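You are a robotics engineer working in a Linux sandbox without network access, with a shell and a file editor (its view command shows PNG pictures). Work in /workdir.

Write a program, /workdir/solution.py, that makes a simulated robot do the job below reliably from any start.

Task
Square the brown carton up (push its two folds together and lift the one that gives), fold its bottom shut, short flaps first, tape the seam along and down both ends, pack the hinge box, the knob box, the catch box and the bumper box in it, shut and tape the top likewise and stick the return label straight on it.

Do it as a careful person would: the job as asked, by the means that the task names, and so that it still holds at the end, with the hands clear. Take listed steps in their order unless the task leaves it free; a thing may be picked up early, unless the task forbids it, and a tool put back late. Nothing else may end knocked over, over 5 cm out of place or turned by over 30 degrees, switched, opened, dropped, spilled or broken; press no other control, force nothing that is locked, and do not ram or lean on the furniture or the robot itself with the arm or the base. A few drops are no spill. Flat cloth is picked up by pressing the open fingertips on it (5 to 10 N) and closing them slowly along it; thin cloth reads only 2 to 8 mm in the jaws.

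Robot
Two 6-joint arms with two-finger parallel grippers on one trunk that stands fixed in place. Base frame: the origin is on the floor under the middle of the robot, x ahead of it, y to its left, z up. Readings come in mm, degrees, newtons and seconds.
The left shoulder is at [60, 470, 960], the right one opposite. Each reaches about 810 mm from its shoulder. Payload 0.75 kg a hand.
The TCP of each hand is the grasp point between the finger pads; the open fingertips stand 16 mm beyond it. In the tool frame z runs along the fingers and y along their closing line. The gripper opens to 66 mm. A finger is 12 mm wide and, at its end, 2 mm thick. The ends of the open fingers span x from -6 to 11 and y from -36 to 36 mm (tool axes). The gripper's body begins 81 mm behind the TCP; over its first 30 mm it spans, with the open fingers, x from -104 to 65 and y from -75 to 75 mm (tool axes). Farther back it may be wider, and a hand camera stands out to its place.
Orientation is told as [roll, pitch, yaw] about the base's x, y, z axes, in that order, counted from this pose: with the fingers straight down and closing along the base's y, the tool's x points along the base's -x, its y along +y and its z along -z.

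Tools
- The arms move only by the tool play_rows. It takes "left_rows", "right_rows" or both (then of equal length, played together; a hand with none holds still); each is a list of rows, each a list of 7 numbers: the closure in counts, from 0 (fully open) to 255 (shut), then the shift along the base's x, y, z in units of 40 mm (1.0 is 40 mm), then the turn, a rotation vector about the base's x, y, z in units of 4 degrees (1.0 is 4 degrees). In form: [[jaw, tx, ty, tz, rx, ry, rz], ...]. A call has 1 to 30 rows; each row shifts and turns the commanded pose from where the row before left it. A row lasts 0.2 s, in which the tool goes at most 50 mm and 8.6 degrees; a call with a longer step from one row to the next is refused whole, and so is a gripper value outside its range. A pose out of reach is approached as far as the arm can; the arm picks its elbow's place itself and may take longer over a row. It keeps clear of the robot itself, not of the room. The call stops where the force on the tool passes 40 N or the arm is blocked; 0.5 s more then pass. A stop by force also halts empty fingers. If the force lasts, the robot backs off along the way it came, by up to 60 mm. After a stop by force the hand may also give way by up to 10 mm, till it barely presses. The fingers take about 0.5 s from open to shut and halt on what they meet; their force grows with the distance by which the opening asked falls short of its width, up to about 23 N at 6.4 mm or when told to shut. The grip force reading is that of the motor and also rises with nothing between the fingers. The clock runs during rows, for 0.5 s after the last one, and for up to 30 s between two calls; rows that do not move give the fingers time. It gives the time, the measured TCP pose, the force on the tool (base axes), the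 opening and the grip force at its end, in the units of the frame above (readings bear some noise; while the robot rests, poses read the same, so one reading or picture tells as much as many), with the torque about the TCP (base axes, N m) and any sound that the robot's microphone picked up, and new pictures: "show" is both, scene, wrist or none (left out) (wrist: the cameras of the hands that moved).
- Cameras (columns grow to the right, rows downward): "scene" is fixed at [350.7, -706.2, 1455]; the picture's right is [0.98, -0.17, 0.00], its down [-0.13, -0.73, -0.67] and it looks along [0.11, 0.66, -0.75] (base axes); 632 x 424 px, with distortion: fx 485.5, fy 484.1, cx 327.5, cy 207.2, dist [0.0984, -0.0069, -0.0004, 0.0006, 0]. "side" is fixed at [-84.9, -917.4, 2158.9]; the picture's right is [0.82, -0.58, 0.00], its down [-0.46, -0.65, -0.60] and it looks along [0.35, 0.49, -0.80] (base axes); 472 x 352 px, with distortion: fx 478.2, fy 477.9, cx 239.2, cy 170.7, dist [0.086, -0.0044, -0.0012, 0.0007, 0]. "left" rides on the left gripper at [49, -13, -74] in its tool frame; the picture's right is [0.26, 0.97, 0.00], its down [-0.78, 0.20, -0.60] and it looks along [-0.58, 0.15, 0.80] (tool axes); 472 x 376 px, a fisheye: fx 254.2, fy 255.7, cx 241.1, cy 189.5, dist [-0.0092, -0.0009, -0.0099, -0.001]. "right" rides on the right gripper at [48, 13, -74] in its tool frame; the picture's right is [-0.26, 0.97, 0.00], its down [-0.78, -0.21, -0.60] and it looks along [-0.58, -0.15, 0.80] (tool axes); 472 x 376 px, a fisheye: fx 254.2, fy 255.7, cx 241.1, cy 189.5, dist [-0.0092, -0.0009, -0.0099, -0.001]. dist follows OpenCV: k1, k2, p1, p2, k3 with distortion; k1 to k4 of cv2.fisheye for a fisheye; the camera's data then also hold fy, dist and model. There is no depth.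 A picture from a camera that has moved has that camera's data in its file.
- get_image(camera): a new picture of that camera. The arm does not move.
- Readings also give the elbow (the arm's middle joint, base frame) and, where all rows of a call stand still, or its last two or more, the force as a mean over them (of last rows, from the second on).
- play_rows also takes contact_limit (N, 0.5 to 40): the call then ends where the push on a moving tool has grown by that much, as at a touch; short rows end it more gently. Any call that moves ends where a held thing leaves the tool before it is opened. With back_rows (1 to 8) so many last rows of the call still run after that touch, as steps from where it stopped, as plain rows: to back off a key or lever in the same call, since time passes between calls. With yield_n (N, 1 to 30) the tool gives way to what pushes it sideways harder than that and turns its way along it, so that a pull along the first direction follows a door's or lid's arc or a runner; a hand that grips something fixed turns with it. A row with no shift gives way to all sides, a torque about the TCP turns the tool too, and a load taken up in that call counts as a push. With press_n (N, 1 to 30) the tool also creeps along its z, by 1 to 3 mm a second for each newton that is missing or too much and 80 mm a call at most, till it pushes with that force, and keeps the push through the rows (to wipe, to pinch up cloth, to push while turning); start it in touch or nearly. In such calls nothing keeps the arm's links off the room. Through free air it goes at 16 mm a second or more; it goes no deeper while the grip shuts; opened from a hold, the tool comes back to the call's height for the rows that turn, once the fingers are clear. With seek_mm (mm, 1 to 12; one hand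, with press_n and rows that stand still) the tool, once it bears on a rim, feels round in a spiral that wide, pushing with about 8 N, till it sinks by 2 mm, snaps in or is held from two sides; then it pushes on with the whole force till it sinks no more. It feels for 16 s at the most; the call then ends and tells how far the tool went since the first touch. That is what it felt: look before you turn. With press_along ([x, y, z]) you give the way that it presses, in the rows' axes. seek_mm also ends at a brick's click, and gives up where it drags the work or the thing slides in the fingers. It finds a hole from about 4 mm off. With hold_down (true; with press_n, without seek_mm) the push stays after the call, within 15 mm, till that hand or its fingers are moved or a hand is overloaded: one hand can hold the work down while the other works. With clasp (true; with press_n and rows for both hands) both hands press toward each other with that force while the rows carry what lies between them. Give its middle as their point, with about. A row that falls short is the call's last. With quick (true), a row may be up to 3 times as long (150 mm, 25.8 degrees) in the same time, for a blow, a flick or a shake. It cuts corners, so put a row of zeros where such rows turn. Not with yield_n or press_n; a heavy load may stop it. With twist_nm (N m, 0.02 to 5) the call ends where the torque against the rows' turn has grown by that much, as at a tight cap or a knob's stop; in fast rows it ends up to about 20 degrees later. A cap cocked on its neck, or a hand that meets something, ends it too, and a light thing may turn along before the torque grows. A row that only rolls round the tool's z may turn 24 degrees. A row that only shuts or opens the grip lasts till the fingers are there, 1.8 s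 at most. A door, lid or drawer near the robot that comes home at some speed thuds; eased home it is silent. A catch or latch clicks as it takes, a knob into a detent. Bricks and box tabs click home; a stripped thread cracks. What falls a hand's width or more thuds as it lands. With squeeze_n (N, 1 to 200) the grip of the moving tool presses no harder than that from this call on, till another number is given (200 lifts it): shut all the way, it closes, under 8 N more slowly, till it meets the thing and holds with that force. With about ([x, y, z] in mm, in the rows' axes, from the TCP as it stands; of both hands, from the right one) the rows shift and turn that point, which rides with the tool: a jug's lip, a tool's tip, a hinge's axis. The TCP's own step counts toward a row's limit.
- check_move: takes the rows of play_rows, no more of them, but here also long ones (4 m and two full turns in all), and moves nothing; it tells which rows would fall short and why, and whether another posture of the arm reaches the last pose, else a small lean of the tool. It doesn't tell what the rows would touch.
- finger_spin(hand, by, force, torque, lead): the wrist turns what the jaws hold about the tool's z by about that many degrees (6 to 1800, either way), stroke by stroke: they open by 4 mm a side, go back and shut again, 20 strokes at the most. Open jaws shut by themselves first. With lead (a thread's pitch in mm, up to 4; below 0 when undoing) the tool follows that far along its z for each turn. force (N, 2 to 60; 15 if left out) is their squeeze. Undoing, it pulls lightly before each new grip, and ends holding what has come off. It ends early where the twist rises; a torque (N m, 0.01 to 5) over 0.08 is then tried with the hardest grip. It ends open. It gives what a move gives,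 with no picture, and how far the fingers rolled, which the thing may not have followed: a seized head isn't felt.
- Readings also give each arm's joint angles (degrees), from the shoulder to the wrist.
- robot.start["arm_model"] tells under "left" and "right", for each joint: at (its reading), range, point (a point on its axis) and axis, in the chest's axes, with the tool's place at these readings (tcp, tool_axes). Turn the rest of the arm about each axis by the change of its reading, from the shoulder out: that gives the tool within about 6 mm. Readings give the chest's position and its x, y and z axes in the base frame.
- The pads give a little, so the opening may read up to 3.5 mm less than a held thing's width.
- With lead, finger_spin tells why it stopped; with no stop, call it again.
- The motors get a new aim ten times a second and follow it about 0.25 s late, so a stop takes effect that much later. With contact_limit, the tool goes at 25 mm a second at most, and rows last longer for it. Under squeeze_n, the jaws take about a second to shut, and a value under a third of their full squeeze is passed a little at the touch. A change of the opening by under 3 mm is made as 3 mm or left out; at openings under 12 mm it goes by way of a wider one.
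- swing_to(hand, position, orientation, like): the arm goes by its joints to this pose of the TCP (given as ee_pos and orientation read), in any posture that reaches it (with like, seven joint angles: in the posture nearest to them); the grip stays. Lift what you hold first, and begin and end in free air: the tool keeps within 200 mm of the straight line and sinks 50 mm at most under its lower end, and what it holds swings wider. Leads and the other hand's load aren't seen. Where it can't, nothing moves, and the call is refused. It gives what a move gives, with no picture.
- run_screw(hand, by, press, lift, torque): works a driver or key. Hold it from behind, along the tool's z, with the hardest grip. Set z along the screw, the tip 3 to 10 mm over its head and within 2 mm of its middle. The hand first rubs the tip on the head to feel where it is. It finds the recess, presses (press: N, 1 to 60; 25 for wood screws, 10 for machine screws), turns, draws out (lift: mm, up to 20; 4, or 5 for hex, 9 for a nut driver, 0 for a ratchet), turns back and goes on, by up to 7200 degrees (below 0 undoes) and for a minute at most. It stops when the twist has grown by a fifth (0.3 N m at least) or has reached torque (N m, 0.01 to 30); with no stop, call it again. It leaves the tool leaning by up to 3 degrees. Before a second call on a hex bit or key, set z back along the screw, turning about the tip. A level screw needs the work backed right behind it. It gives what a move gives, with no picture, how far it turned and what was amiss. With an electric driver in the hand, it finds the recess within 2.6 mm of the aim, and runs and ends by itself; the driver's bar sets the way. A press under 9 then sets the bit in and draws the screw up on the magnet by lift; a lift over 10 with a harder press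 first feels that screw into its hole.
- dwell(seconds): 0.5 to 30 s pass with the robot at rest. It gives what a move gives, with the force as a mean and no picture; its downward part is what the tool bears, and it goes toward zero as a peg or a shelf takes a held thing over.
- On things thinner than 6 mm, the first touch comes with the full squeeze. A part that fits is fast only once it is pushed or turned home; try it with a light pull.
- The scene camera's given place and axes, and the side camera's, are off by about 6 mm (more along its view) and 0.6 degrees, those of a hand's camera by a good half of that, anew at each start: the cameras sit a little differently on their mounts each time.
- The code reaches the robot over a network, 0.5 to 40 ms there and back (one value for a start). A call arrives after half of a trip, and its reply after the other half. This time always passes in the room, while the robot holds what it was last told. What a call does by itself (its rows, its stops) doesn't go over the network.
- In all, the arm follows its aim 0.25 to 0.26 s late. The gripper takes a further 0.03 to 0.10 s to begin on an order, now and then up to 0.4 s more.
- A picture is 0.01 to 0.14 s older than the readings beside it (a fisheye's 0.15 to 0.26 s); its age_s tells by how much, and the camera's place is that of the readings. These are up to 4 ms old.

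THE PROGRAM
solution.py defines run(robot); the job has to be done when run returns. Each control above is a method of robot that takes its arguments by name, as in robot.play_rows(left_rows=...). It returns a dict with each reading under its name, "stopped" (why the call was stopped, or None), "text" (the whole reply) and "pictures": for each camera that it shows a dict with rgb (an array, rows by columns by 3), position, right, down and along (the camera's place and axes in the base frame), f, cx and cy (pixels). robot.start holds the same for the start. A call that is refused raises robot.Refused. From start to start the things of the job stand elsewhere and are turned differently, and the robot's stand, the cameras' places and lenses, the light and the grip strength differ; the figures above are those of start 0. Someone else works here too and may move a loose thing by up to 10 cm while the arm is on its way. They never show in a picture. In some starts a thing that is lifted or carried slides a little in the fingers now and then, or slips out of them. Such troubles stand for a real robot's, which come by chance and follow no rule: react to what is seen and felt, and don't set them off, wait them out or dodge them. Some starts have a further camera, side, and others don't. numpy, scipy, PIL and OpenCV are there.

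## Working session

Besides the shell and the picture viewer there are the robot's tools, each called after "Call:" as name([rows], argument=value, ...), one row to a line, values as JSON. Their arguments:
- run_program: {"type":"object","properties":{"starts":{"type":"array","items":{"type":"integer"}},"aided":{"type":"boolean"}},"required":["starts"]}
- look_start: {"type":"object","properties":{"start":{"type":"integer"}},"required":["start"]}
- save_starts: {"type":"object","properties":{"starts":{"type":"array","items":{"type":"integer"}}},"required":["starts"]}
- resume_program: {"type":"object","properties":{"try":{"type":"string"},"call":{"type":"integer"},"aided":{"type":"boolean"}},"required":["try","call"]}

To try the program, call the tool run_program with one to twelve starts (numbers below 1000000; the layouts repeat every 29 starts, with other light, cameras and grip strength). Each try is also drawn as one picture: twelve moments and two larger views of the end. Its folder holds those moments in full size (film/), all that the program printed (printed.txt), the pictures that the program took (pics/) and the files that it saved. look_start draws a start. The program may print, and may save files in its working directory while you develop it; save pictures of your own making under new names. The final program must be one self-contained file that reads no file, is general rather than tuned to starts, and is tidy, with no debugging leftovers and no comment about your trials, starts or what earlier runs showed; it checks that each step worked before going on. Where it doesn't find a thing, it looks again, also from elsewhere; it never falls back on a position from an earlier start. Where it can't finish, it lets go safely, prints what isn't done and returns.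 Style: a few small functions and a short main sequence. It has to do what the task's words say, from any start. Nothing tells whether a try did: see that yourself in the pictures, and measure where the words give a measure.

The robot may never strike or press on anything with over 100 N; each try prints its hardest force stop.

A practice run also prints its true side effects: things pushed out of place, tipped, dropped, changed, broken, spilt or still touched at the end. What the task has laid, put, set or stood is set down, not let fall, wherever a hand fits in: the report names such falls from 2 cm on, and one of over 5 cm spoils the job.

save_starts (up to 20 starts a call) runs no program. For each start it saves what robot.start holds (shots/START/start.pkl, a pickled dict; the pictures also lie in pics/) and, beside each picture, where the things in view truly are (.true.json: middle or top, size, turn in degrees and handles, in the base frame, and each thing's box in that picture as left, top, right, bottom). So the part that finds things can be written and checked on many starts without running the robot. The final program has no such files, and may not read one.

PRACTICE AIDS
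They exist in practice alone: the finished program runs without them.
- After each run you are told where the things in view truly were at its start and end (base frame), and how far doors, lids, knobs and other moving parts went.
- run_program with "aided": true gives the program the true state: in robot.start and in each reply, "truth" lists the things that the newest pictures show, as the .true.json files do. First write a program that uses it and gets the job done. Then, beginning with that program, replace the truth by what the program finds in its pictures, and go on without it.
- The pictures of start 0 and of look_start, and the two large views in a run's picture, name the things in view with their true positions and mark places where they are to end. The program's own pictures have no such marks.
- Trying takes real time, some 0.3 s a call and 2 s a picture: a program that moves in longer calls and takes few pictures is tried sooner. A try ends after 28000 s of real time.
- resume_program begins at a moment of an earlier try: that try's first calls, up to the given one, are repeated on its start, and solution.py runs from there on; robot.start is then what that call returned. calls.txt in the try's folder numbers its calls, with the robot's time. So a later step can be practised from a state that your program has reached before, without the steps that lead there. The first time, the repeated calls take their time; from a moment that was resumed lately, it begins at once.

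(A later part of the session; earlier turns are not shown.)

```bash
cd /workdir; cat s/8tape.py s/8xlabel.py s/9run.py
```

```text
# ---------------------------------------------------------------- taping

def gun_grasp(gun, raised_by=0.0, tilt=8.0, clear=0.0):
    """The right hand on the tape gun's handle, which is raised by an angle while the gun's nose stays in its place on the table.
    The grasp is shallow: the hand ends up on the gun's other side when the gun swings down, and the hold is then deep."""
    return gun.at(150 - 240 * cos(raised_by), -17, 43 + 240 * sin(raised_by) - 37 * sin(raised_by) ** 2 + clear), tool(gun.yaw, tilt)


def gun_axes(F, pitch):
    """The gun's axes when it hangs along the seam, with its handle leaning ahead by pitch."""
    return turn(F.v, pitch) @ np.column_stack([-UP, -F.u, F.v])


def see_held_gun(job):
    """Notes how the gun sits in the fingers now: the roller's place and the gun's axes, in the tool's axes."""
    (view,), (p, R), held = job.look("right"), job.right.pose, job.held

    def shifted(slide, across, swing, pitch):
        G = held[1] @ spun(vec(0, swing, pitch))
        return G @ (held[0] @ held[1] + (slide, 0, across)), G
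    fit = Fit(lambda *by: p + (shifted(*by)[0] + HANDLE @ shifted(*by)[1].T) @ R.T, np.zeros(4), (15, 15, 8, 6),
              [view], [view.shows(["blue"])], (50, 40, 30, 20, 14, 8, 8, 5, 5))
    job.held = shifted(*fit.values)
    say('   held', fm(fit.values, 1), '%.2f/%d' % (fit.share, fit.agreed), fm(job.held[0] @ job.held[1]), 'a%.0f' % np.degrees(np.arctan2(*job.held[1][::2, 0])))
    if not sure(fit, 0.5, 50):
        raise Failed("the tape gun is not seen in the fingers")


def hang_gun(job):
    """Eases the grip for a moment, so that the gun hangs straight down."""
    hand, R = job.right, tool(job.carton.yaw + 90, 48)
    job.move({hand: (vec(380, -420, 1140), R)}, speed=120, spin=30)
    job.grip(hand, SHUT, rest=12, squeeze_n=6)
    job.grip(hand, SHUT, rest=5, squeeze_n=200)
    G = R.T @ gun_axes(job.carton, 0)
    job.held = G @ (245, -33.3, 3), G


def take_gun(job):
    hand = job.right
    job.gun = find_gun(hover(job, hand, gun_grasp(job.gun), job.carton.size[2] + 70), job.gun) or search(job, find_gun)
    pose = gun_grasp(job.gun)
    job.fly({hand: raised(pose, 50)}, 60)
    job.move({hand: pose}, speed=80)
    job.grip(hand, SHUT)
    if not holding(hand, 22):
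        job.grip(hand, OPEN)
        raise Failed("the fingers missed the tape gun")
    job.move({hand: [(pose[0] + 120 * UP + 30 * job.gun.u, pose[1]), raised(pose, 300)]}, speed=120)


def rolling(job, s, z, pitch, ahead=0.0, down=0.0, w=0.0):
    """The right hand's way point that has the roller at s and z from the middle of the carton's top, and presses it ahead and down."""
    F, (offset, axes) = job.carton, job.held
    G, roller, force = gun_axes(F, pitch), F.at(s, w + 0.7 * down, F.size[2] + z), ahead * F.u - down * UP
    R = G @ axes.T
    p = roller - R @ offset
    torque = np.cross(roller - p, force) + np.cross(G @ (125, 22, 0), 3.5 * UP)
    return pushing("right", (p, turn(F.v, 0.004 * torque @ F.v) @ R), force + 3.5 * UP, torque)


def bracing(F, s, w, z, jaw, force=0.0, twist=45):
    return pushing("left", at_tip(F.at(s, w, F.size[2] + z), tool(F.yaw - twist, 50), jaw), -force * UP)


def roll(job, *points, speed=45):
    """Moves the roller through the points, and tells whether tape was heard to unroll. Halfway down a wall it may part."""
    heard = job.move({job.right: [rolling(job, *point) for point in points]}, speed, 25, rest=1)
    gun_look(job, fm(points[-1]) + " " + heard.replace(", ", "") + " rd " + fm(roller(job)))
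    if "snap" in heard and all(point[1] >= -30 for point in points):
        raise Failed("the tape broke")
    return "rip" in heard


def tack(job, s, z, to, pitch, forces):
    """Rolls a short way on an end wall, harder each time, till the tape takes. Gives that force."""
    for force in forces:
        if roll(job, (s, z, pitch, np.sign(force)), (s, z, pitch, force), (s, to, pitch, force)):
            return force
    raise Failed("the tape does not stick")


def roller(job):
    """Where the roller is, from the middle of the carton's top."""
    p, R = job.right.pose
    return job.carton.of(p + R @ job.held[0]) - job.carton.size[2] * UP


def steer(job, s, z, pitch):
    """Brings the roller to a place in free air, and trims the arm till it is there."""
    F = job.carton
    for _ in range(3):
        roll(job, (s, z, pitch))
        off = roller(job) - (s, 0, z)
        if abs(off).max() < 4:
            return
        job.right.trim(F.at(*np.clip(off, -12, 12)) - F.c)


def mount_top(job):
    """Lifts the roller from the left wall over the edge, and sets it down on the seam."""
    for extra in (0, 10):
        roll(job, (-126, -4, -10, 0.5), (-126, 26 + extra, -5))
        see_held_gun(job)
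        steer(job, -105 + extra, 23 + extra, 2)
        roll(job, (-105 + extra, 14, 5, 0, 9))
        if roller(job)[2] > 4:
            return
    raise Failed("the roller does not get over the carton's edge")


def lay_tape(job):
    """While the left hand holds the flaps down, the gun rolls up the left wall, along the seam and down the right wall, and cuts."""
    F, (left, right) = job.carton, job.hands
    job.fly({left: bracing(F, 60, 0, 70, OPEN, 0, 30)}, F.size[2] + 60)
    job.move({left: [bracing(F, 60, 0, 30, OPEN, 3, 35), bracing(F, 60, 0, 5, OPEN, 12)]}, speed=60)
    high = RIM + FLAP - F.size[2]
    round_the_end = [(-60, high + 10, 0, 0, 0, -190), (-165, high, -5, 0, 0, -130), (-160, high - 20, -10), (-145, -20, -12), (-145, -50, -12)]
    job.move({right: [rolling(job, *point) for point in round_the_end]}, 130, 25, rest=2)
    see_held_gun(job)
    steer(job, -145, -50, -12)
    force = tack(job, -126, -50, -38, -12, (6.5, 8, 9.5)) + 1
    roll(job, (-126, -24, -12, force))
    lifted = F.of(right.pose[0] + gun_axes(F, -12) @ job.held[1].T @ job.held[0])[2] - F.size[2] + 24
    roll(job, (-126, -8 - lifted, -12, force))
    mount_top(job)
    roll(job, (-66, 14, 6, 0.3, 9))
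    job.move({left: [bracing(F, 60, 0, 22, OPEN), bracing(F, 40, 70, 25, SHUT, 0, 55), bracing(F, 0, 58, 20, SHUT, 0, 55)]}, speed=80)
    job.move({left: bracing(F, 0, 58, 5, SHUT, 15, 55)}, speed=50)
    if not roll(job, (90, 14, 10, 0.3, 9), speed=60):
        raise Failed("the tape does not follow the seam")
    roll(job, (110, 14, 12, 0.3, 8), (126, 13, 15, 0.3, 3), (142, 10, 20), (144, 0, 50))
    see_held_gun(job)
    steer(job, 138, -10, 73)
    force = tack(job, 126, -10, -22, 73, (-7, -9, -11))
    roll(job, (126, -49, 73, force, 0.7))
    roll(job, (142, -44, 73))


def leave_carton(job):
    """Takes the gun away, which parts the tape, and then the hand that holds the carton."""
    s = roller(job)[0]
    way = [(155, -30, 52), (185, 30, 20), (185, 40, 0, 0, 0, -100)] if s > 118 else [(s - 10, 45, 0), (s - 10, 45, 0, 0, 0, -150)]
    job.move({job.right: [rolling(job, *point) for point in way]}, 70, 25)
    job.settle({job.left: raised(job.left.pose, 50)})


def put_gun(job):
    """Sets the gun's nose on the table where it was, and lays the handle down; a little turned, if the wrist needs that."""
    hand, steps = job.right, ((75, 48, 70), (68, 70, 40), (62, 68), (50, 56), (35, 42), (20, 28), (8, 16), (0, 10))
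    laying = lambda F: [gun_grasp(F.moved(-15, 0), *step) for step in steps]
    places = [Frame(*(job.gun_rest.pose + (0, 0, by)), job.gun_rest.size) for by in (0, 9, -9, 18, -18)]
    place = max(places, key=lambda F: min(ease("right", laying(F)), 9))
    hang_gun(job)
    job.settle({hand: laying(place)[:2]}, 120, 25)
    job.move({hand: laying(place)[2:]}, 90, 25)
    job.grip(hand, OPEN)
    job.shift(hand, 90 * UP)
    job.gun = place


def tape_marks(view, F, places):
    """How much more orange than the card beside it the picture is at each place (s, z), on both sides of the carton's middle line."""
    level = np.log(cv2.GaussianBlur(view.rgb, (0, 0), 1) + 4)
    pixels = view.pixels(np.array([[F.at(s, w, F.size[2] + z) for w in (-58, -46, -5, 5, 46, 58)] for s, z in places]))
    tone = sample(level[..., 0] - level[..., 2], pixels)
    return tone[:, 2:4].min(1) - np.median(tone[:, [0, 1, 4, 5]])


def taped(job):
    """Whether tape is seen along the seam and down both ends."""
    F, ends = job.carton, dict(zip(job.hands, (-1, 1)))
    job.fly({h: (*gaze(F.at(100 * end, 0, F.size[2]), 270, -50 if end < 0 else 90, 48), OPEN) for h, end in ends.items()}, F.size[2] + 50)
    views = job.look("left", "right", *job.fixed)
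    job.carton = F = find_upright(views, F, F.size[2], SHUT_TOP) or F
    seam = np.max([tape_marks(view, F, [(s, 0) for s in range(-100, 101, 20)]) for view in views], axis=0)
    legs = [tape_marks(view, F, [(end * 113.5, -z) for z in (12, 20, 28, 36)]) for view, end in zip(views, (-1, 1))]
    say('   tape', ' | '.join(fm(100 * m) for m in (seam, *legs)))
    return min(*seam, *np.ravel(legs)) > 0.12


def tape(job, top):
    shut(job, top)
    if min(job.carton.flaps[:2]) > 75 and taped(job):
        return
    F = job.carton
    job.park(job.left)
    take_gun(job)
    try:
        hang_gun(job)
        see_held_gun(job)
        job.fly({job.left: watching(job, job.left, top + 76)}, top + 116)
        seen = find_upright(job.look("left", *job.fixed), F, top, F.flaps) or F
        if np.linalg.norm(seen.pose - F.pose) > 15:
            job.carton = seen
            raise Failed("the carton has moved")
        try:
            lay_tape(job)
        finally:
            leave_carton(job)
    finally:
        if holding(job.right, 24):
            put_gun(job)
    if not taped(job):
        raise Failed("the tape is not seen all along the seam and down both ends")


# ---------------------------------------------------------------- the label

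LABEL_TILT, BITE, BESIDE = 60, 14, 30


def take_label(job):
    """The left hand pinches the end of the label that stands out from the feeder, and peels it off. Gives the roll of the fingers."""
    hand = job.left

    def at(roll, w, z, jaw):
        return at_tip(job.feeder.at(0, w - 72, 75 + z), tool(job.feeder.yaw + 90, LABEL_TILT, roll), jaw)
    roll, views = max((90, -90), key=lambda roll: merit(hand, at(roll, 0, 0, OPEN), [job.carton])), []
    job.park(job.right)
    for w, z, go in ((-70, 130, lambda path: job.fly(path, 130)), (-50, 60, job.settle)):
        go({hand: at(roll, w, z, OPEN)})
        views += job.look("left")
    job.feeder = find_feeder(views, job.feeder) or search(job, find_feeder)
    job.fly({hand: at(roll, -40, 50, jaw_for(28))}, 60)
    job.settle({hand: at(roll, -22, 2, jaw_for(28))}, 90)
    job.move({hand: at(roll, BITE, -1, jaw_for(28))}, speed=40, rest=1)
    job.move({hand: at(roll, BITE, 5, SHUT)}, rest=3)
    label_tell(job, 'shut', job.feeder)
    job.move({hand: [at(roll, BITE - 5, 20, SHUT), at(roll, BITE - 20, 50, SHUT)]}, speed=40)
    job.settle({hand: at(roll, -50, 140, SHUT)}, 80)
    label_tell(job, 'off', job.feeder)
    if find_feeder(job.look("left", *job.fixed), job.feeder, 20):
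        raise Failed("the label is still on its feeder")
    return roll


def lay_label(job, roll):
    """The left hand lays the label on the far flap, free end first, and lets go while the right holds it down. The right then rubs it on."""
    F, (left, right) = job.carton, job.hands
    held = lambda s, z, jaw=SHUT: at_tip(F.at(s, BESIDE, RIM + z), tool(F.yaw, LABEL_TILT, roll), jaw)
    on = lambda s, w, z, force=0: pushing("right", at_tip(F.at(s, BESIDE + w, RIM + z), tool(F.yaw + 130, 30), SHUT), -force * UP)
    job.fly({left: held(-15, 110)}, RIM + 60)
    job.move({left: [held(-15, 68), held(-24, 55), held(-35, 35), held(-40, 20), held(-42, 12)]}, speed=35, rest=1)
    label_tell(job, 'down', F)
    job.fly({right: on(30, 0, 40)}, RIM + 40)
    job.move({right: [on(30, 0, 3), on(30, 0, 0, 7), on(5, 0, 0, 7)]}, speed=40, rest=1)
    job.move({left: held(-42, 11, jaw_for(14))}, speed=30, rest=2)
    job.move({left: [held(-80, 11, jaw_for(14)), held(-100, 20)]}, speed=35)
    job.move({left: pushing("left", held(-100, 2), -14 * UP)}, speed=40, rest=1)
    label_tell(job, 'back', F)
    strokes = [on(s, w, z, force) for w in (0, -25, 25) for end in (-62, 62) for s, z, force in ((0, 12, 0), (0, 0, 6), (end, 0, 6), (end, 12, 0))]
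    job.move({right: [on(5, 0, 12), *strokes, on(62, 0, 60)]}, speed=60)
    job.move({left: held(-110, 60)})
    label_tell(job, 'wiped', F)


def label_top(job):
    """The carton is drawn aside, which leaves room before the feeder."""
    job.spot = Frame(400, -190, -50)
    line_up(job, RIM, SHUT_TOP)
    lay_label(job, persist(job, take_label))
    views = view_carton(job, RIM + 40)
    F = find_upright(views, job.carton, RIM, SHUT_TOP) or job.carton
    fit = find(label_shape(RIM + 2), ["white"], F.moved(0, BESIDE).pose + (0, 0, 90), views, 50, range(-20, 21, 10), hiding=())
    say('   label', fm(F.of(vec(*fit.values[:2], 0))[:2]), '%.1f %.2f/%d' % (fit.values[2] - F.yaw - 90, fit.share, fit.agreed))
    if not sure(fit, 0.3, 20) or abs(wrap(fit.values[2] - F.yaw - 90, 0, 180)) > 8:
        raise Failed("the label is not seen straight on the carton")


# ---------------------------------------------------------------- the job

def withdraw(job):
    """Sets down what a hand still holds, and takes both hands away."""
    for hand in job.hands:
        with suppress(Failed):
            if hand.width > 8 and hand.jaw == SHUT:
                for _ in range(4):
                    job.move({hand: hand.pose}, rest=28, press_n=3, press_along=[0, 0, -1])
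                    job.note(job.reply, True)
                job.grip(hand, OPEN)
            elif hand.width > 0.8:
                job.grip(hand, min(hand.jaw, jaw_for(25)))
            job.settle({hand: [drawn_back(hand.aim, 25), within_reach(hand.name, *above(*drawn_back(hand.aim, 25), 190))]}, 100)
    with suppress(Failed):
        job.park(*job.hands)


def persist(job, step, *args):
    """Does a step; where it goes wrong, the hands draw back and it is begun anew."""
    for _ in range(2):
        try:
            return step(job, *args)
        except Failed as trouble:
            print(f"Trying again: {trouble}.")
            withdraw(job)
    return step(job, *args)


def square_up(job):
    see_flat(job, job.carton)
    bring_round(job)
    flat = job.carton
    square(job)
    if not see_lying(job, 127):
        job.carton = flat
        raise Failed("the carton is not square")


def set_upright(job, end, top):
    job.spot = work_spot(job)
    if see_lying(job, end):
        stand_up(job, end)
    line_up(job, top, UNFOLDED)


def turn_over(job):
    persist(job, lay_down)
    persist(job, set_upright, 54, RIM)


def pack(job):
    persist(job, open_wide)
    for name in BOXES:
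        persist(job, pack_box, name)


STEPS = {"find the things": survey,
         "clear the work place": lambda job: persist(job, make_room),
         "square the carton": lambda job: persist(job, square_up),
         "stand it bottom up": lambda job: persist(job, set_upright, 127, RIM + FLAP),
         "shut and tape the bottom": lambda job: persist(job, tape, RIM + FLAP),
         "turn it over": turn_over,
         "pack the boxes": pack,
         "shut and tape the top": lambda job: persist(job, tape, RIM),
         "stick the label on": label_top}


def run(robot):
    job, steps = Job(robot), list(STEPS)
    try:
        while steps:
            STEPS[steps[0]](job)
            del steps[0]
        job.park(*job.hands)
        print("The carton is packed, taped and labelled.")
    except Failed as trouble:
        withdraw(job)
        print(f"Gave up because {trouble}. Not done: {', '.join(steps)}.")
```

```bash
cd /workdir; cat s/4job.py s/7flaps.py
```

```text
# ---------------------------------------------------------------- finding the things

# Pairs of looks at the table, for the left and the right hand: target x and y, distance, azimuth, tilt and roll.
SURVEY = [((600, 170, 340, -25, 12, 0), (450, 0, 380, 65, 32, -20)), ((430, 200, 360, -5, 15, -30), (440, -170, 360, 40, 8, 35)),
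          ((430, -20, 370, -85, 22, -35), (470, -330, 380, -20, 20, -35)), ((440, -160, 380, -45, 32, 20), (520, -520, 400, -5, 0, 0))]
HOME = {"left": (vec(340, 300, 1020), tool(-35, 15)), "right": (vec(340, -380, 1020), tool(35, 15))}


class Job(Rig):
    """The robot, and what is known of the things on the table."""

    def __init__(self, robot):
        super().__init__(robot)
        self.boxes = {}
        self.carton = self.gun = self.feeder = self.table = self.spot = self.gun_rest = self.held = None

    def things(self, *but):
        return [F for F in (*self.boxes.values(), self.carton, self.gun, self.feeder) if F not in but]

    def inside(self, points):
        """How far the points keep from the table's edge."""
        return min(cv2.pointPolygonTest(self.table, tuple(p[:2]), True) for p in points)

    def park(self, *hands):
        away = {h: (*HOME[h.name], OPEN) for h in hands if np.linalg.norm(h.aim[0] - HOME[h.name][0]) > 5}
        if away:
            self.fly(away)

    def look_round(self, aside=0.0):
        views = []
        for pair in SURVEY:
            self.fly({h: (*above(*gaze(vec(x, y + aside, TABLE), *rest), 195), OPEN) for h, (x, y, *rest) in zip(self.hands, pair)})
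            views += self.look("left", "right")
        return views + self.look(*self.fixed)


def sure(fit, share=0.7, least=15):
    return fit.share > share and fit.agreed > least


def find_flat(views, near=None):
    guess, span = ((450, -250, -85), 300) if near is None else (near.pose, 130)
    fit = find(flat_carton, ["card"], guess, views, span, range(-45, 46, 10), reaches=(40, 30, 22, 14, 8, 5, 5))
    if sure(fit, 0.75, 80):
        fit.learn()
        return Frame(*fit.values, (372, 254, 13))


def find_box(name, views, near=None):
    """A box as it lies: on its bottom or, after a fall, on a side or an end."""
    length, width, height = BOXES[name]
    guess, span = ((450, 60, 0), 340) if near is None else (near.pose, 130)
    best = None
    for size in ((length, width, height), (length, height, width), (width, height, length)):
        fit = find(box_shape(*size), BOX_PAINTS[name], guess, views, span, range(0, 180, 20))
        if best is None or fit.score > best[0].score:
            best = fit, size
        if sure(fit, 0.85):
            break
    if sure(best[0]):
        if len(views) > 2:
            best[0].learn()
        return Frame(*best[0].values, best[1])


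def find_gun(views, near=None):
    guess, span = ((500, -560, 15), 260) if near is None else (near.pose, 130)
    fit = find(lying_gun, ["blue"], guess, views, span, range(-72, 73, 12))
    if sure(fit):
        return Frame(*fit.values, (307, 125, 58))


def find_feeder(views, near=None, span=130):
    """The feeder with the end of the label that stands out from it, found by that label."""
    guess, span = ((600, 170, -90), 260) if near is None else (near.moved(0, -15).pose, span)
    fit = find(label_shape(75), ["white"], guess, views, span, range(-45, 46, 15), hiding=())
    if sure(fit, 0.3, 20):
        return Frame(*fit.values).moved(0, 15, (120, 144, 77))


def find_table(views):
    """The outline of the table's top."""
    grid = np.dstack([*np.mgrid[150:800:5, -900:600:5], np.full((130, 300), TABLE)])
    seen = sum(sample(view.shows(["table"]), view.pixels(grid)) > 0 for view in views)
    return cv2.convexHull(np.float32(grid[cv2.morphologyEx(np.uint8(seen > 1), cv2.MORPH_OPEN, np.ones((7, 7))) > 0][:, :2]))


def survey(job):
    """Looks the table over with both hands, which also calibrates them, till everything is found."""
    for aside in (0, 60, -60):
        views = job.look_round(aside) + [view for view in job.first if view.read and not aside]
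        job.carton = find_flat(views)
        job.boxes = {name: find_box(name, views) for name in BOXES}
        job.carton, job.gun, job.feeder = find_flat(views, job.carton), find_gun(views), find_feeder(views)
        if None not in job.things():
            job.table, job.gun_rest = find_table(views), job.gun
            return
    raise Failed("not all things were found on the table")


# ---------------------------------------------------------------- standing the carton up

# How far the upper flaps (near, far, left, right) are folded in.
UNFOLDED, WIDE_OPEN, AJAR, SHUT_TOP = (0, 0, 0, 0), (0, -46, 0, 0), (53, 53, 90, 90), (90, 90, 90, 90)


def find_lying(views, near, end):
    """The squared carton on its front wall, with its far end this far from the middle of its walls."""
    fit = find(lambda x, y, yaw, angle: lying_carton(x, y, yaw, angle, end), CARD, (*near.pose, 90), views, 130, range(-40, 41, 10), (8,))
    if sure(fit, 0.75, 40) and abs(fit.values[3] - 90) < 15:
        return Frame(*fit.values[:3], (227, 254, 157))


def find_upright(views, near, top, *states):
    """The standing carton, whose upper flaps are about as in one of the states."""
    fit = max((find(upright_carton, CARD, (*near.pose, 0, top, *state), views, 130, range(-40, 41, 10), (4, 1, 10, 10, 10, 10), tries=1)
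               for state in states), key=lambda fit: fit.score)
    if sure(fit, 0.7, 40):
        F = Frame(*fit.values[:2], fit.values[2] + fit.values[3] / 2, (227, 157, top))
        F.flaps = fit.values[5:]
        return F


def watching(job, hand, height):
    """From where the left hand sees the carton's left end, and the right hand its near side."""
    return (*gaze(job.carton.at(0, 0, height - 60), 370, *((-50, 35) if hand is job.left else (45, 28))), OPEN)


def view_carton(job, height):
    job.fly({h: watching(job, h, height) for h in job.hands}, height + 40)
    return job.look("left", "right", *job.fixed)


def see_lying(job, end):
    found = find_lying(view_carton(job, 157), job.carton, end)
    job.carton = found or job.carton
    return found


def see_upright(job, top, *states):
    for _ in range(2):
        found = find_upright(view_carton(job, top + 76), job.carton, top, *states)
        if found:
            job.carton = found
            return found
        job.carton = job.carton.towards(job.spot, 1)
    raise Failed("the carton is not seen standing")


def work_spot(job):
    """Where both hands reach all of the standing carton."""
    def worth(F):
        room, firm = gap(F, job.things(job.carton)), job.inside([F.at(-113, -78, 0)])
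        return min(room, 20) + min(firm + 45, 0) - 0.2 * np.linalg.norm(F.pose - (380, -75, -50))
    return max((Frame(x, y, -50, (227, 157, 0)) for x in range(380, 411, 5) for y in range(-110, -60, 5)), key=worth)


def swinging(A, B, twist, dip, length):
    """The right hand takes the lying carton by its upper near flap, lets it hang, and stands it at B; it then is that long under the fingers."""
    def at(share, w, z, down, jaw=SHUT):
        F = A.towards(B, share)
        return F.at(5, w, z), turn(F.u, -down) @ tool(F.yaw + 90 + twist, 90, -90), jaw
    hang, before = np.hypot(length, 150), at(0, -112, 160, dip, OPEN)
    return [drawn_back(before, 55), before, at(0, -110, 180, dip), at(0, -98, 210, dip + 5), at(0, -75, min(250, hang + 10), dip + 18),
            at(0.15, -45, hang + 14, 60), at(0.55, -20, hang + 24, 68), at(1, -8, hang + 24, 76), at(1, -8, hang - 2, 76),
            at(1, 28, (hang + length) / 2 + 2, 76), at(1, 66, length - 2, 76)]


def plan_stand(A, B, length):
    ways = [(swinging(A, B, twist, dip, length), 0.2 * abs(dip - 25) + 0.1 * abs(twist - 10)) for twist in range(-20, 31, 10) for dip in (20, 30, 40)]
    return max(ways, key=lambda way: min(ease("right", way[0]), 15) - way[1])[0]


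def stand_up(job, end):
    """Stands the lying carton on its far end, which is this far from the middle of its walls."""
    hand, length = job.right, 111 + end
    way = plan_stand(job.carton, job.spot, length)
    job.park(job.left)
    job.fly({hand: way[0]}, 175)
    job.move({hand: way[1]}, speed=80)
    job.move({hand: way[2]}, speed=40, rest=2)
    tell(job, 'pinched', job.carton, 'r')
    if hand.width < 1:
        raise Failed("the fingers missed the carton's flap")
    job.move({hand: way[3:8]}, speed=110)
    job.move({hand: way[8:]}, speed=70)
    job.grip(hand, jaw_for(33))
    job.settle({hand: drawn_back(hand.aim, 55)})
    job.carton = job.spot


def clasping(job, w, *points):
    """Both hands' way points on the end walls: each is the carton's place, a height, a gap to the walls and a force.
    The fingers are rolled, as only their flanks have a hold on card."""
    return {h: [pushing(h.name, at_tip(F.at(end * (113 + out), w, z), tool(F.yaw + 90 + 75 * end, 41, 35 * end), SHUT), -end * force * F.u)
                for F, z, out, force in points] for h, end in zip(job.hands, (-1, 1))}


def carry_carton(job, w, *points):
    """Clasps the carton between the shut fingertips, takes it through some places and heights, and lets it go."""
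    (F, z), (G, z1) = points[0], points[-1]
    job.fly({h: way[0] for h, way in clasping(job, w, (F, z + 70, 45, 0)).items()}, z + 70)
    job.settle(clasping(job, w, (F, z, 22, 0)), 100)
    job.move(clasping(job, w, (F, z, 0, 0), (F, z, 0, 7)), speed=50, rest=1)
    tell(job, 'clasped', F)
    for point in points[1:]:
        job.move(clasping(job, w, (*point, 0, 7)), speed=60, spin=20, rest=3)
        tell(job, 'carried', F)
        if np.linalg.norm(job.left.tip() - job.right.tip()) < 215:
            raise Failed("the carton has slipped from between the hands")
    job.settle(clasping(job, w, (G, z1, 5, 0), (G, z1 + 6, 25, 0), (G, z1 + 85, 45, 0)), 80)


def lay_down(job):
    """Lifted by the near upper corners of its end walls, the carton swings over, and comes down on its far wall."""
    F = job.carton
    carry_carton(job, -45, (F, 130), (F, 195), (F, 123))
    job.carton = F.moved(0, -50, (227, 254, 157))
    if not see_lying(job, 54):
        raise Failed("the carton is not seen lying")


def line_up(job, top, *states):
    """Looks at the standing carton, and brings it to the work spot if it is not there. It is lifted if it stands on its flaps."""
    for _ in range(4):
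        F, z = see_upright(job, top, *states), top - 15
        if np.linalg.norm(F.c - job.spot.c) < 16 and abs(F.yaw - job.spot.yaw) < 6:
            return F
        lift = 12 * (top > RIM)
        carry_carton(job, 0, (F, z), *[(F.towards(job.spot, k), z + lift) for k in (0, 0.5, 1)], (job.spot, z))
        job.carton = job.spot
    raise Failed("the carton could not be brought to its place")


# ---------------------------------------------------------------- folding the flaps

def fold_short_flaps(job, top):
    """Each hand pushes a short flap over, and then squeezes it against its wall between the fingers till the crease has set."""
    F, ends = job.carton, dict(zip(job.hands, (-1, 1)))
    axes = {h: max((tool(F.yaw + 90 + 90 * end, 20, roll) for roll in (90, -90)), key=lambda R: -abs(joints(h.name, F.at(110 * end, 0, top), R)[5]))
            for h, end in ends.items()}

    def at(h, inwards, up, width=66):
        return at_tip(F.at(ends[h] * (109 - inwards), 0, top - 4 + up), axes[h], jaw_for(width), aside=width / 2)
    both = lambda *points: {h: [at(h, *p) for p in points] for h in ends}
    job.fly({h: at(h, -35, 55) for h in ends}, top + 95)
    job.move(both((-3, 55), (16, 52), (37, 41), (48, 20), (49, 3), (45, -15), (40, -35, 62)), speed=70)
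    tell(job, 'over', F)
    for point in ((35, -45, 50), (28, -48, 37), (21, -48, 24))[:2 if top == RIM else 3]:
        with suppress(Failed):  # the robot may take the yielding flap for a thing that has left its fingers
            job.move(both(point), speed=40, rest=2, squeeze_n=6)
    job.wait(15 if top == RIM else 10)
    tell(job, 'held', F)
    job.settle(both((38, -35), (42, -15), (42, 5), (22, 38), (-35, 60)), 100)
    job.move({h: h.aim for h in ends}, rest=1, squeeze_n=200)


def on_flap(F, hand, angle, radius, force=0.0):
    """The shut fingertips on the outside of the far (left hand) or near (right hand) long flap, bent in by an angle."""
    side, R = (1, tool(F.yaw - 45, 45)) if hand.name == "left" else (-1, tool(F.yaw + 90, 38))
    along, into = cos(angle) * UP - side * sin(angle) * F.v, -sin(angle) * UP - side * cos(angle) * F.v
    return pushing(hand.name, at_tip(F.at(0, side * 76.5, F.size[2]) + radius * along - 4 * into, R, SHUT), force * into)


def fold_long_flaps(job, top):
    """The hands push the long flaps over, and hold them down till the creases have set. On the bottom they push together, as the empty
    carton would tip. On the top the left hand first backs the carton up, as its flap has grown softer than the other."""
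    F, (left, right) = job.carton, job.hands
    along = lambda hand, *points: [on_flap(F, hand, *p) for p in points]
    fold = (0, 60), (10, 60, 4), (25, 60, 6), (45, 58, 6.5), (65, 54, 7), (80, 48, 8), (91, 48, 8)
    behind = min(F.flaps[1], 0) - 22
    job.fly({left: on_flap(F, left, behind, 66), right: on_flap(F, right, -20, 66)}, top + 95)
    if top == RIM:
        job.move({left: along(left, (behind * 0.7, 55), (-25, 40), (-10, 10), (0, -8))}, speed=70)
        job.move({right: along(right, *fold)}, speed=60)
        job.move({left: along(left, (-8, 20), (-5, 55), *fold)}, speed=60)
    else:
        job.move({h: along(h, *fold) for h in job.hands}, speed=60)
    job.wait(25 if top == RIM else 7)
    tell(job, 'held', F)
    job.settle({h: along(h, (80, 50, 5), (60, 56), (40, 66), (25, 95)) for h in job.hands}, 100)


def shut(job, top):
    """Folds the flaps that are seen to stand, short ones first."""
    fars = (0, WIDE_OPEN[1]) if top == RIM else (0,)
    states = [(0, far, left, right) for far in fars for left in (0, 90) for right in (0, 90)] + [AJAR, SHUT_TOP, (0, 53, 90, 90), (53, 0, 90, 90)]
    for _ in range(5):
        flaps = line_up(job, top, *states).flaps
        if min(flaps[2:]) < 55:
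            fold_short_flaps(job, top)
        elif min(flaps[:2]) < 35:
            fold_long_flaps(job, top)
        else:
            return
    raise Failed("the flaps do not stay folded")
```

```bash
cd /workdir; cat s/8pack.py s/5boxes.py; cat d/hooks.py | head -80
```

```text
# ---------------------------------------------------------------- packing

FLOOR, TILT = 7.5, 20
# For each box: how far ahead of its middle it is taken, where along the carton it is set down, and where to its near side is pushed.
STOWING = {"catch": (9, -26, -67), "bumper": (6, 27, 71), "hinge": (18, -28, -22), "knob": (16, 25, None)}


def open_wide(job):
    """The right hand holds the near wall while the left bends the far flap outwards, so that a hand fits in, and then draws the carton aside."""
    F, (left, right), aside = job.carton, job.hands, Frame(395, -145, -50, job.carton.size)
    bending = lambda *points: [at_tip(F.at(0, w, RIM + up), turn(F.u, -lean) @ tool(F.yaw, 38), SHUT) for w, up, lean in points]
    R = max((tool(F.yaw + 90, 4, roll) for roll in (90, -90)), key=lambda R: slack("right", F.at(0, -74, RIM), R))
    job.park(left)
    job.fly({right: (F.at(0, -79, RIM + 110), R, OPEN)}, RIM + 100)
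    job.move({right: (F.at(0, -74, RIM + 9), R)}, speed=100)
    job.grip(right, SHUT)
    job.fly({left: bending((55, 100, 10))[0]}, RIM + 100)
    tell(job, 'pinched', F)
    job.move({left: bending((55, 62, 10), (80, 58, 10), (112, 44, 18), (132, 18, 25), (135, 0, 25))}, speed=55)
    job.wait(6)
    tell(job, 'out', F)
    job.settle({left: bending((120, 40, 25), (95, 110, 20))}, 100)
    job.move({right: (aside.at(0, -74, RIM + 9), turn(UP, aside.yaw - F.yaw) @ R)}, speed=70)
    job.grip(right, jaw_for(33))
    job.settle({right: drawn_back(right.aim, 105)})
    job.carton = aside
    if see_upright(job, RIM, UNFOLDED, WIDE_OPEN).flaps[1] > -30:
        raise Failed("the far flap is not bent outwards")


def taking(name, box, floor=0.0):
    """The right hand's grasp of a box for packing."""
    return grasp(box, 180 * (abs(wrap(box.yaw - 55)) > 90), TILT, 0, STOWING[name][0], floor)


def handy(job, name, F):
    """How well the right hand can take a box from this place."""
    carton = job.carton.moved(0, 25, (227, 207, RIM + 76))
    things = [carton, *job.things(job.boxes[name], job.carton)]
    return merit(job.right, taking(name, F), things) + 2 * min(gap(F, things) - 10, 0) + 2 * min(job.inside(F.footprint()[[0, 4, -5, -1]]) - 8, 0)


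def handing_places(job, name):
    places = [Frame(x, y, yaw, job.boxes[name].size) for x in range(290, 480, 15) for y in range(40, 150, 10) for yaw in (40, 55, 70)]
    return sorted(((handy(job, name, F) - 0.01 * np.linalg.norm(F.pose - (350, 90, 60)), F) for F in places), key=lambda place: -place[0])[:20]


def over_floor(job, name, s, up):
    """The right hand's pose that holds a box this far along the carton, and this high above its floor."""
    F = job.carton
    return taking(name, Frame(*F.at(s, 31 - STOWING[name][0], 0)[:2], F.yaw + 90, job.boxes[name].size), FLOOR + up)


def push_aside(job, name):
    """The shut fingers push a box towards its end wall. The left hand backs that wall up if it can, or else the carton may slide along."""
    F, (left, right), push = job.carton, job.hands, STOWING[name][2]
    way, backing = np.sign(push), [at_tip(F.at(s, 0, z), tool(F.yaw - 35, 58), SHUT) for s, z in ((-160, 140), (-140, 80), (-115, 80))]
    track = [(-8 * way, 52, 0), (-8 * way, 17, 5), ((push - 8 * way) / 2, 17, 20), (push, 17, 25), (push - 12 * way, 25, 20), (0, 60, 0)]
    job.grip(right, SHUT)
    if way < 0:
        job.fly({left: backing[0]}, 140)
        job.move({left: backing[1:]}, speed=90)
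    job.move({right: [at_tip(F.at(s, 30, z), turn(F.v, -way * lean) @ tool(F.yaw + 90, TILT)) for s, z, lean in track]}, speed=70)
    inbox(job, name, 'pushed')
    if way < 0:
        job.move({left: backing[1::-1]})


def see_packed(job, name):
    """The hand comes out and looks. Gives the place of the box along the carton."""
    job.settle({job.right: [over_floor(job, name, 0, 70), (*over_floor(job, name, 0, 190), OPEN)]})
    views, size, (_, s, push) = job.look("right", *job.fixed), job.boxes[name].size, STOWING[name]
    job.carton = F = find_upright(views, job.carton, RIM, WIDE_OPEN) or job.carton
    guess = (*F.at(s + (push or 0) / 3, 25, 0)[:2], F.yaw + 90, FLOOR)
    fit = find(box_shape(*size), BOX_PAINTS[name], guess, views[:1], 60, range(-20, 21, 10), (2,), ("dark", *CARD))
    say('   packed', name, fm(F.of(vec(*fit.values[:2], 0))[:2]), '%.0f %.2f/%d' % (fit.values[2] - F.yaw - 90, fit.share, fit.agreed))
    return F.of(vec(*fit.values[:2], 0))[0]


def stow(job, name):
    """Lowers the held box into the carton, lets it go on the floor and pushes it aside. False if it has left the fingers."""
    hand, size, (_, s, push) = job.right, job.boxes[name].size, STOWING[name]
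    at = lambda s, up: over_floor(job, name, s, up)
    job.fly({hand: at(0, 205)}, 215)
    F = find_upright(job.look("right", *job.fixed), job.carton, RIM, WIDE_OPEN)
    if not F:
        raise Failed("the carton is not seen below the box")
    job.carton = F
    job.settle({hand: at(0, 190)})
    inbox(job, name, 'over')
    if not holding(hand, size[1]):
        return False
    job.settle({hand: [at(0, 110), at(0.3 * s, 62), at(s, 48)]}, 90)
    inbox(job, name, 'in')
    job.move({hand: at(s, -2)}, speed=50, rest=1)
    inbox(job, name, 'down')
    job.grip(hand, jaw_for(min(size[1] + 10, 66)))
    job.move({hand: at(s, 32)}, speed=80)
    inbox(job, name, 'free')
    if push:
        push_aside(job, name)
    see_packed(job, name)
    return True


def pack_box(job, name):
    """The left hand brings a box to where the right hand takes it."""
    for _ in range(6):
        if clearance(job.boxes[name].c[None], [job.carton]) < 0:
            break
        if handy(job, name, job.boxes[name]) < handing_places(job, name)[0][0] - 12:
            carry(job, name, lambda: handing_places(job, name))
        job.park(job.left)
        if pick_box(job, job.right, name, lambda box: taking(name, box), 195) and stow(job, name):
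            break
    else:
        raise Failed(f"the {name} box could not be packed")
    del job.boxes[name]


# ---------------------------------------------------------------- carrying boxes

def grasp(box, flip, tilt, lean=0.0, ahead=0.0, floor=0.0):
    """The hand astride a box, which it takes across its width near the top, with the fingers tilted along its length."""
    way, height = heading(box.yaw + flip), max(box.size[2] - 17, 7 + 0.3 * abs(lean))
    return at_tip(box.at(0, 0, floor + height) + (ahead + 14 * sin(tilt)) * way, turn(way, lean) @ tool(box.yaw + flip, tilt))


def raised(pose, by):
    return (pose[0] + by * UP, *pose[1:])


def drawn_back(pose, by):
    return (pose[0] - by * pose[1][:, 2], *pose[1:])


def merit(hand, pose, things):
    """How easy a pose is for the arm, and how clear of the table and the things."""
    points = cloud(*pose)
    return 2 * min(slack(hand.name, *pose), 10) + min(clearance(points, things), points[:len(BODY), 2].min() - TABLE, 12)


def free_places(job, name):
    """The best free places for a box on the left part of the table, with their worth."""
    box = job.boxes[name]
    others = [F.moved(0, 0, F.size + (0, 30, 0)) for F in job.things(box)]

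    def worth(F):
        points = F.moved(0, 0, F.size + (0, 10, 0)).footprint()
        least = points[:, 1].min()
        wish = 2 * min(least - 130, 0) + 0.03 * min(least, 230) - 0.01 * F.c[0] + 3 * abs(F.u[1])
        return 2 * min(clearance(points, others), 8) + 2 * min(job.inside(points[[0, 4, -5, -1]]) - 8, 0) + wish
    places = [Frame(x, y, yaw, box.size) for x in range(290, 590, 15) for y in range(160, 360, 10) for yaw in (-90, -45, 0)]
    return sorted(((worth(F), F) for F in places), key=lambda place: -place[0])[:40]


def plan_carry(job, name, places):
    """The merit of the left hand's best way to carry a box to one of the places, that place, and the grasps at both ends."""
    hand, box, things = job.left, job.boxes[name], job.things(job.boxes[name])
    holds = [(flip, tilt, lean) for flip in (0, 180) for tilt in (0, 12, 24, 36) for lean in (0, -8, 8)]
    holds = sorted(((merit(hand, grasp(box, *h), things) - 0.1 * h[1] - 0.4 * abs(h[2]), h) for h in holds), key=lambda h: -h[0])[:5]
    plans = [(first + worth + merit(hand, grasp(F, flip, *h[1:]), things), F, grasp(box, *h), grasp(F, flip, *h[1:]))
             for first, h in holds for worth, F in places for flip in (0, 180)]
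    return max(plans, key=lambda plan: plan[0])


def hover(job, hand, pose, floor):
    """Brings the hand to where its camera sees what it would grasp at this pose, and gives that picture."""
    job.fly({hand: (*within_reach(hand.name, *above(*drawn_back(pose, 135), 75)), OPEN)}, floor)
    return job.look(hand.name)


def search(job, finder):
    """Looks for a thing that isn't where it was."""
    for aside in (0, 60):
        found = finder(job.look_round(aside))
        if found:
            job.park(*job.hands)
            return found
    raise Failed("a thing is no longer to be found")


def holding(hand, width):
    return width - 7 < hand.width < width + 4


def pick_box(job, hand, name, pose_for, floor):
    """Looks at a box from above its grasp, and takes it. False if it lies elsewhere or wasn't caught."""
    before = job.boxes[name]
    box = find_box(name, hover(job, hand, pose_for(before), floor), before)
    job.boxes[name] = box or search(job, lambda views: find_box(name, views))
    if not box or np.linalg.norm(box.c - before.c) > 25 or abs(wrap(box.yaw - before.yaw, 0, 180)) > 15 or any(box.size != before.size):
        return False
    pose = pose_for(Frame(*box.pose[:2], wrap(box.yaw, before.yaw, 180), box.size))
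    job.settle({hand: within_reach(hand.name, *raised(pose, 45))})
    job.move({hand: pose}, speed=70)
    job.grip(hand, SHUT)
    if not holding(hand, box.size[1]):
        job.grip(hand, OPEN)
    job.move({hand: within_reach(hand.name, *raised(pose, 65))}, speed=100)
    return holding(hand, box.size[1])


def carry(job, name, places):
    """The left hand takes a box to one of the places, which a function gives."""
    hand = job.left
    job.park(job.right)
    for _ in range(8):
        before = job.boxes[name]
        _, place, taken, put = plan_carry(job, name, places())
        follow = lambda F: (F.at(*before.of(taken[0])), turn(UP, F.yaw - before.yaw) @ taken[1])
        if slack("left", *taken) < 6 or clearance(cloud(*taken), job.things(before)) < -2:
            draw_nearer(job, name)
        elif pick_box(job, hand, name, follow, 90 + job.carton.size[2]):
            job.fly({hand: within_reach(hand.name, *raised(put, 55))}, 105)
            if holding(hand, before.size[1]):
                job.move({hand: raised(put, -1)}, speed=70)
                job.grip(hand, OPEN)
                job.move({hand: within_reach(hand.name, *raised(put, 50))})
                job.boxes[name] = place
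                return
    raise Failed(f"the {name} box could not be moved")


def pressing(hand, track):
    """The hand's easiest way along a track for its shut fingertips."""
    ways = [[at_tip(p, tool(bearing(p - SHOULDER[hand.name]), tilt), SHUT) for p in track] for tilt in (0, 12, 24, 36, 44)]
    return max(ways, key=lambda way: min(ease(hand.name, way), 12))


def drag(job, tracks):
    """Presses one hand or both on a thing, and slides it over the table along their tracks."""
    ways = {h: pressing(h, track) for h, track in tracks.items()}
    job.park(*set(job.hands) - set(ways))
    job.fly({h: raised(way[0], 35) for h, way in ways.items()}, 110)
    job.move({h: raised(way[0], 1) for h, way in ways.items()}, speed=80)
    job.move(ways, speed=60, rest=2, press_n=6, press_along=[0, 0, -1])
    job.settle({h: raised(way[-1], 45) for h, way in ways.items()})


def draw_nearer(job, name):
    """Slides a box along a free way towards the left arm."""
    box = job.boxes[name]
    after = lambda by: Frame(*(box.pose + by), box.size)
    room = lambda by: min(clearance(after(k * by).footprint(), job.things(box)) for k in (0.3, 0.6, 1, 1.2))
    by = max((90 * heading(a) for a in range(60, 220, 10)), key=lambda by: min(room(by), 15) + min(job.inside([box.c + by]), 70)
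             - 0.2 * np.linalg.norm(box.c + by - SHOULDER["left"]))
    track = box.at(0, 0, box.size[2]) + np.outer((0, 1), by)
    drag(job, {max(job.hands, key=lambda h: ease(h.name, pressing(h, track))): track})
    job.park(*job.hands)
    job.fly({job.left: gaze(box.c + by, 380, bearing(box.c + by - SHOULDER["left"]), 30)})
    job.boxes[name] = find_box(name, job.look("left"), after(by)) or search(job, lambda views: find_box(name, views))


def make_room(job):
    """Moves the boxes that lie where the carton is handled to the left, the easiest first."""
    for _ in BOXES:
        names = [name for name, box in job.boxes.items() if box.footprint()[:, 1].min() < 120]
        if names:
            name = max(names, key=lambda n: plan_carry(job, n, free_places(job, n))[0] + 0.02 * job.boxes[n].c[1])
            carry(job, name, lambda: free_places(job, name))
def _flat():
    t = KNOWN['back wall']; u = unit(np.cross(UP, t['axis'])); u *= -np.sign(u[1]); c = vec(*t['centre']) - 75 * u
    return vec(*c[:2], bearing(u))
def _obj(n):
    t = KNOWN.get(n); return t and vec(*t.get('centre', t.get('top'))[:2], t['yaw'])
FINDS, FITS = [0], []
_find = find
def find(*a, **k):
    f = _find(*a, **k); LAST['fit'] = f; FITS.append(f)
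    return f
def hook_find(name, truth):
    if name not in globals(): return
    f = globals()[name]
    def w(*a, **k):
        FITS.clear(); FINDS[0] += 1; blob = dumps((name, a, k, NOW)); r = f(*a, **k); fit = LAST['fit']
        open(f'find_{CALLS[0]}_{FINDS[0]}.bin', 'wb').write(blob)
        try: t = truth(*a)
        except Exception: t = None
        F = r[0] if isinstance(r, tuple) else r
        fit = max(FITS, key=lambda f: f.score)
        d = None if t is None or F is None else F.pose - t
        if d is not None: d[2] = wrap(d[2], 0, 180)
        if F is None or d is None or name not in QUIET or abs(d).max() > 15 or fit.share < (0.5 if name == 'find_feeder' else 0.8):
            say(f'  #{CALLS[0]}_{FINDS[0]}', name[5:], a[0] if isinstance(a[0], str) else '', F and fm(F.pose), 'err', d is not None and fm(d), '%.2f/%d' % (fit.share, fit.agreed), fm(fit.values[3:]))
        return r
    globals()[name] = w
QUIET = {'find_box', 'find_gun', 'find_flat', 'find_feeder', 'find_lying', 'find_upright'}
hook_find('find_flat', lambda *a: _flat())
hook_find('find_box', lambda n, *a: _obj(n + ' box'))
hook_find('find_gun', lambda *a: _obj('blue tape gun'))
hook_find('find_feeder', lambda *a: Frame(*_obj('return label')).moved(0, 15).pose)
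def tell(job, tag, F=None, hands='lr'):
    if not DETAIL[0]: return
    s = f'   {tag} #{CALLS[0]}'
    for h in job.hands:
        if h.name[0] in hands:
            o = (lambda p: F.of(p)) if F else (lambda p: p); z = o(np.zeros(3))
            s += f' {h.name[0]}: tip {fm(o(h.tip()))} e {fm(o(h.pose[0] - h.aim[0]) - z)} F {fm(o(h.force) - z)} w{h.width:.0f} |'
    say(s, state())
def boxes(tag=''):
    say('   ', tag, *[f"{n[0]}:{fm(t['centre'])} y{t['yaw']:.0f}" + (f" t{t['tilt']}" if t['tilt'] else '') for n in BOXES for t in [NOW.get(n + ' box')] if t])
_pick = pick_box
def pick_box(job, hand, name, *a):
    r = _pick(job, hand, name, *a); t = NOW.get(name + ' box')
    say(f'  #{CALLS[0]} pick', hand.name[0], name, r, 'w%.1f' % hand.width, t and ('in tool', fm((vec(*t['centre']) - hand.pose[0]) @ hand.pose[1]), 't', t['tilt'])); return r
watch('survey', 'carry', 'draw_nearer', 'make_room')
def _lying(*a):
    t = KNOWN['brown carton']; return vec(*t['centre'][:2], t['yaw'])
hook_find('find_lying', _lying)
watch('bring_round', 'square', 'stand_up')
def _upright(*a):
    T = NOW
    for p, q in (('left wall', 'right wall'),):
        if p in T and q in T:
            p, q = vec(*T[p]['centre']), vec(*T[q]['centre']); return vec(*((p + q) / 2)[:2], bearing(q - p))
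    t = KNOWN['inside']; return vec(*t['top'][:2], t['yaw'])
hook_find('find_upright', _upright)
watch('fold_short_flaps', 'fold_long_flaps')
from scipy.spatial import cKDTree
def _arm(name, p, R, jaw=0):
    q = joints(name, p, R); e = SHOULDER[name] + 305.9 * (sin(q[1] + 11.3) * heading(q[0]) + cos(q[1] + 11.3) * UP); w = p - 200 * R[:, 2]
    fore = np.array([w + k * (e - w) + 28 * d for k in np.linspace(0, 1, 10) for d in np.r_[np.eye(3), -np.eye(3)]])
    return np.vstack([p + np.vstack([BODY, FINGERS - np.sign(FINGERS[:, 1:2]) * vec(0, 33 * jaw / 255, 0)]) @ R.T, fore])
_move = Rig.move
def _checked(job, paths, *a, **k):
    P = {h: paths.get(h, (*h.aim, h.jaw)) for h in job.hands}; P = {h: [w] if isinstance(w, tuple) else w for h, w in P.items()}; least = (99, 0); sl = (99, 0, 0)
    for i in range(max(map(len, P.values()))):
        W = {h: (*w[min(i, len(w) - 1)], h.jaw)[:3] for h, w in P.items()}
        A, B = (_arm(h.name, *W[h]) for h in job.hands); least = min(least, (int(cKDTree(A).query(B)[0].min()), i))
        sl = min(sl, *((int(slack(h.name, *W[h])), h.name[0], i) for h in paths))
    if least[0] < 18 or sl[0] < 1: say(f'  #{CALLS[0] + 1} !! hands', least, 'slack', sl)
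    return _move(job, paths, *a, **k)
Rig.move = _checked
from scipy.optimize import least_squares
def gun_true(job):
    g = NOW.get('blue tape gun')
    if not g: return None
    c, h = vec(*g['centre']), vec(*g['handles'][0]); y = job.right.pose[1][:, 1] * LAST.get('gy', -1)
    def res(r):
        G = Rotation.from_rotvec(r).as_matrix(); ext = np.abs(G[2]) @ vec(307, 125, 58)
```

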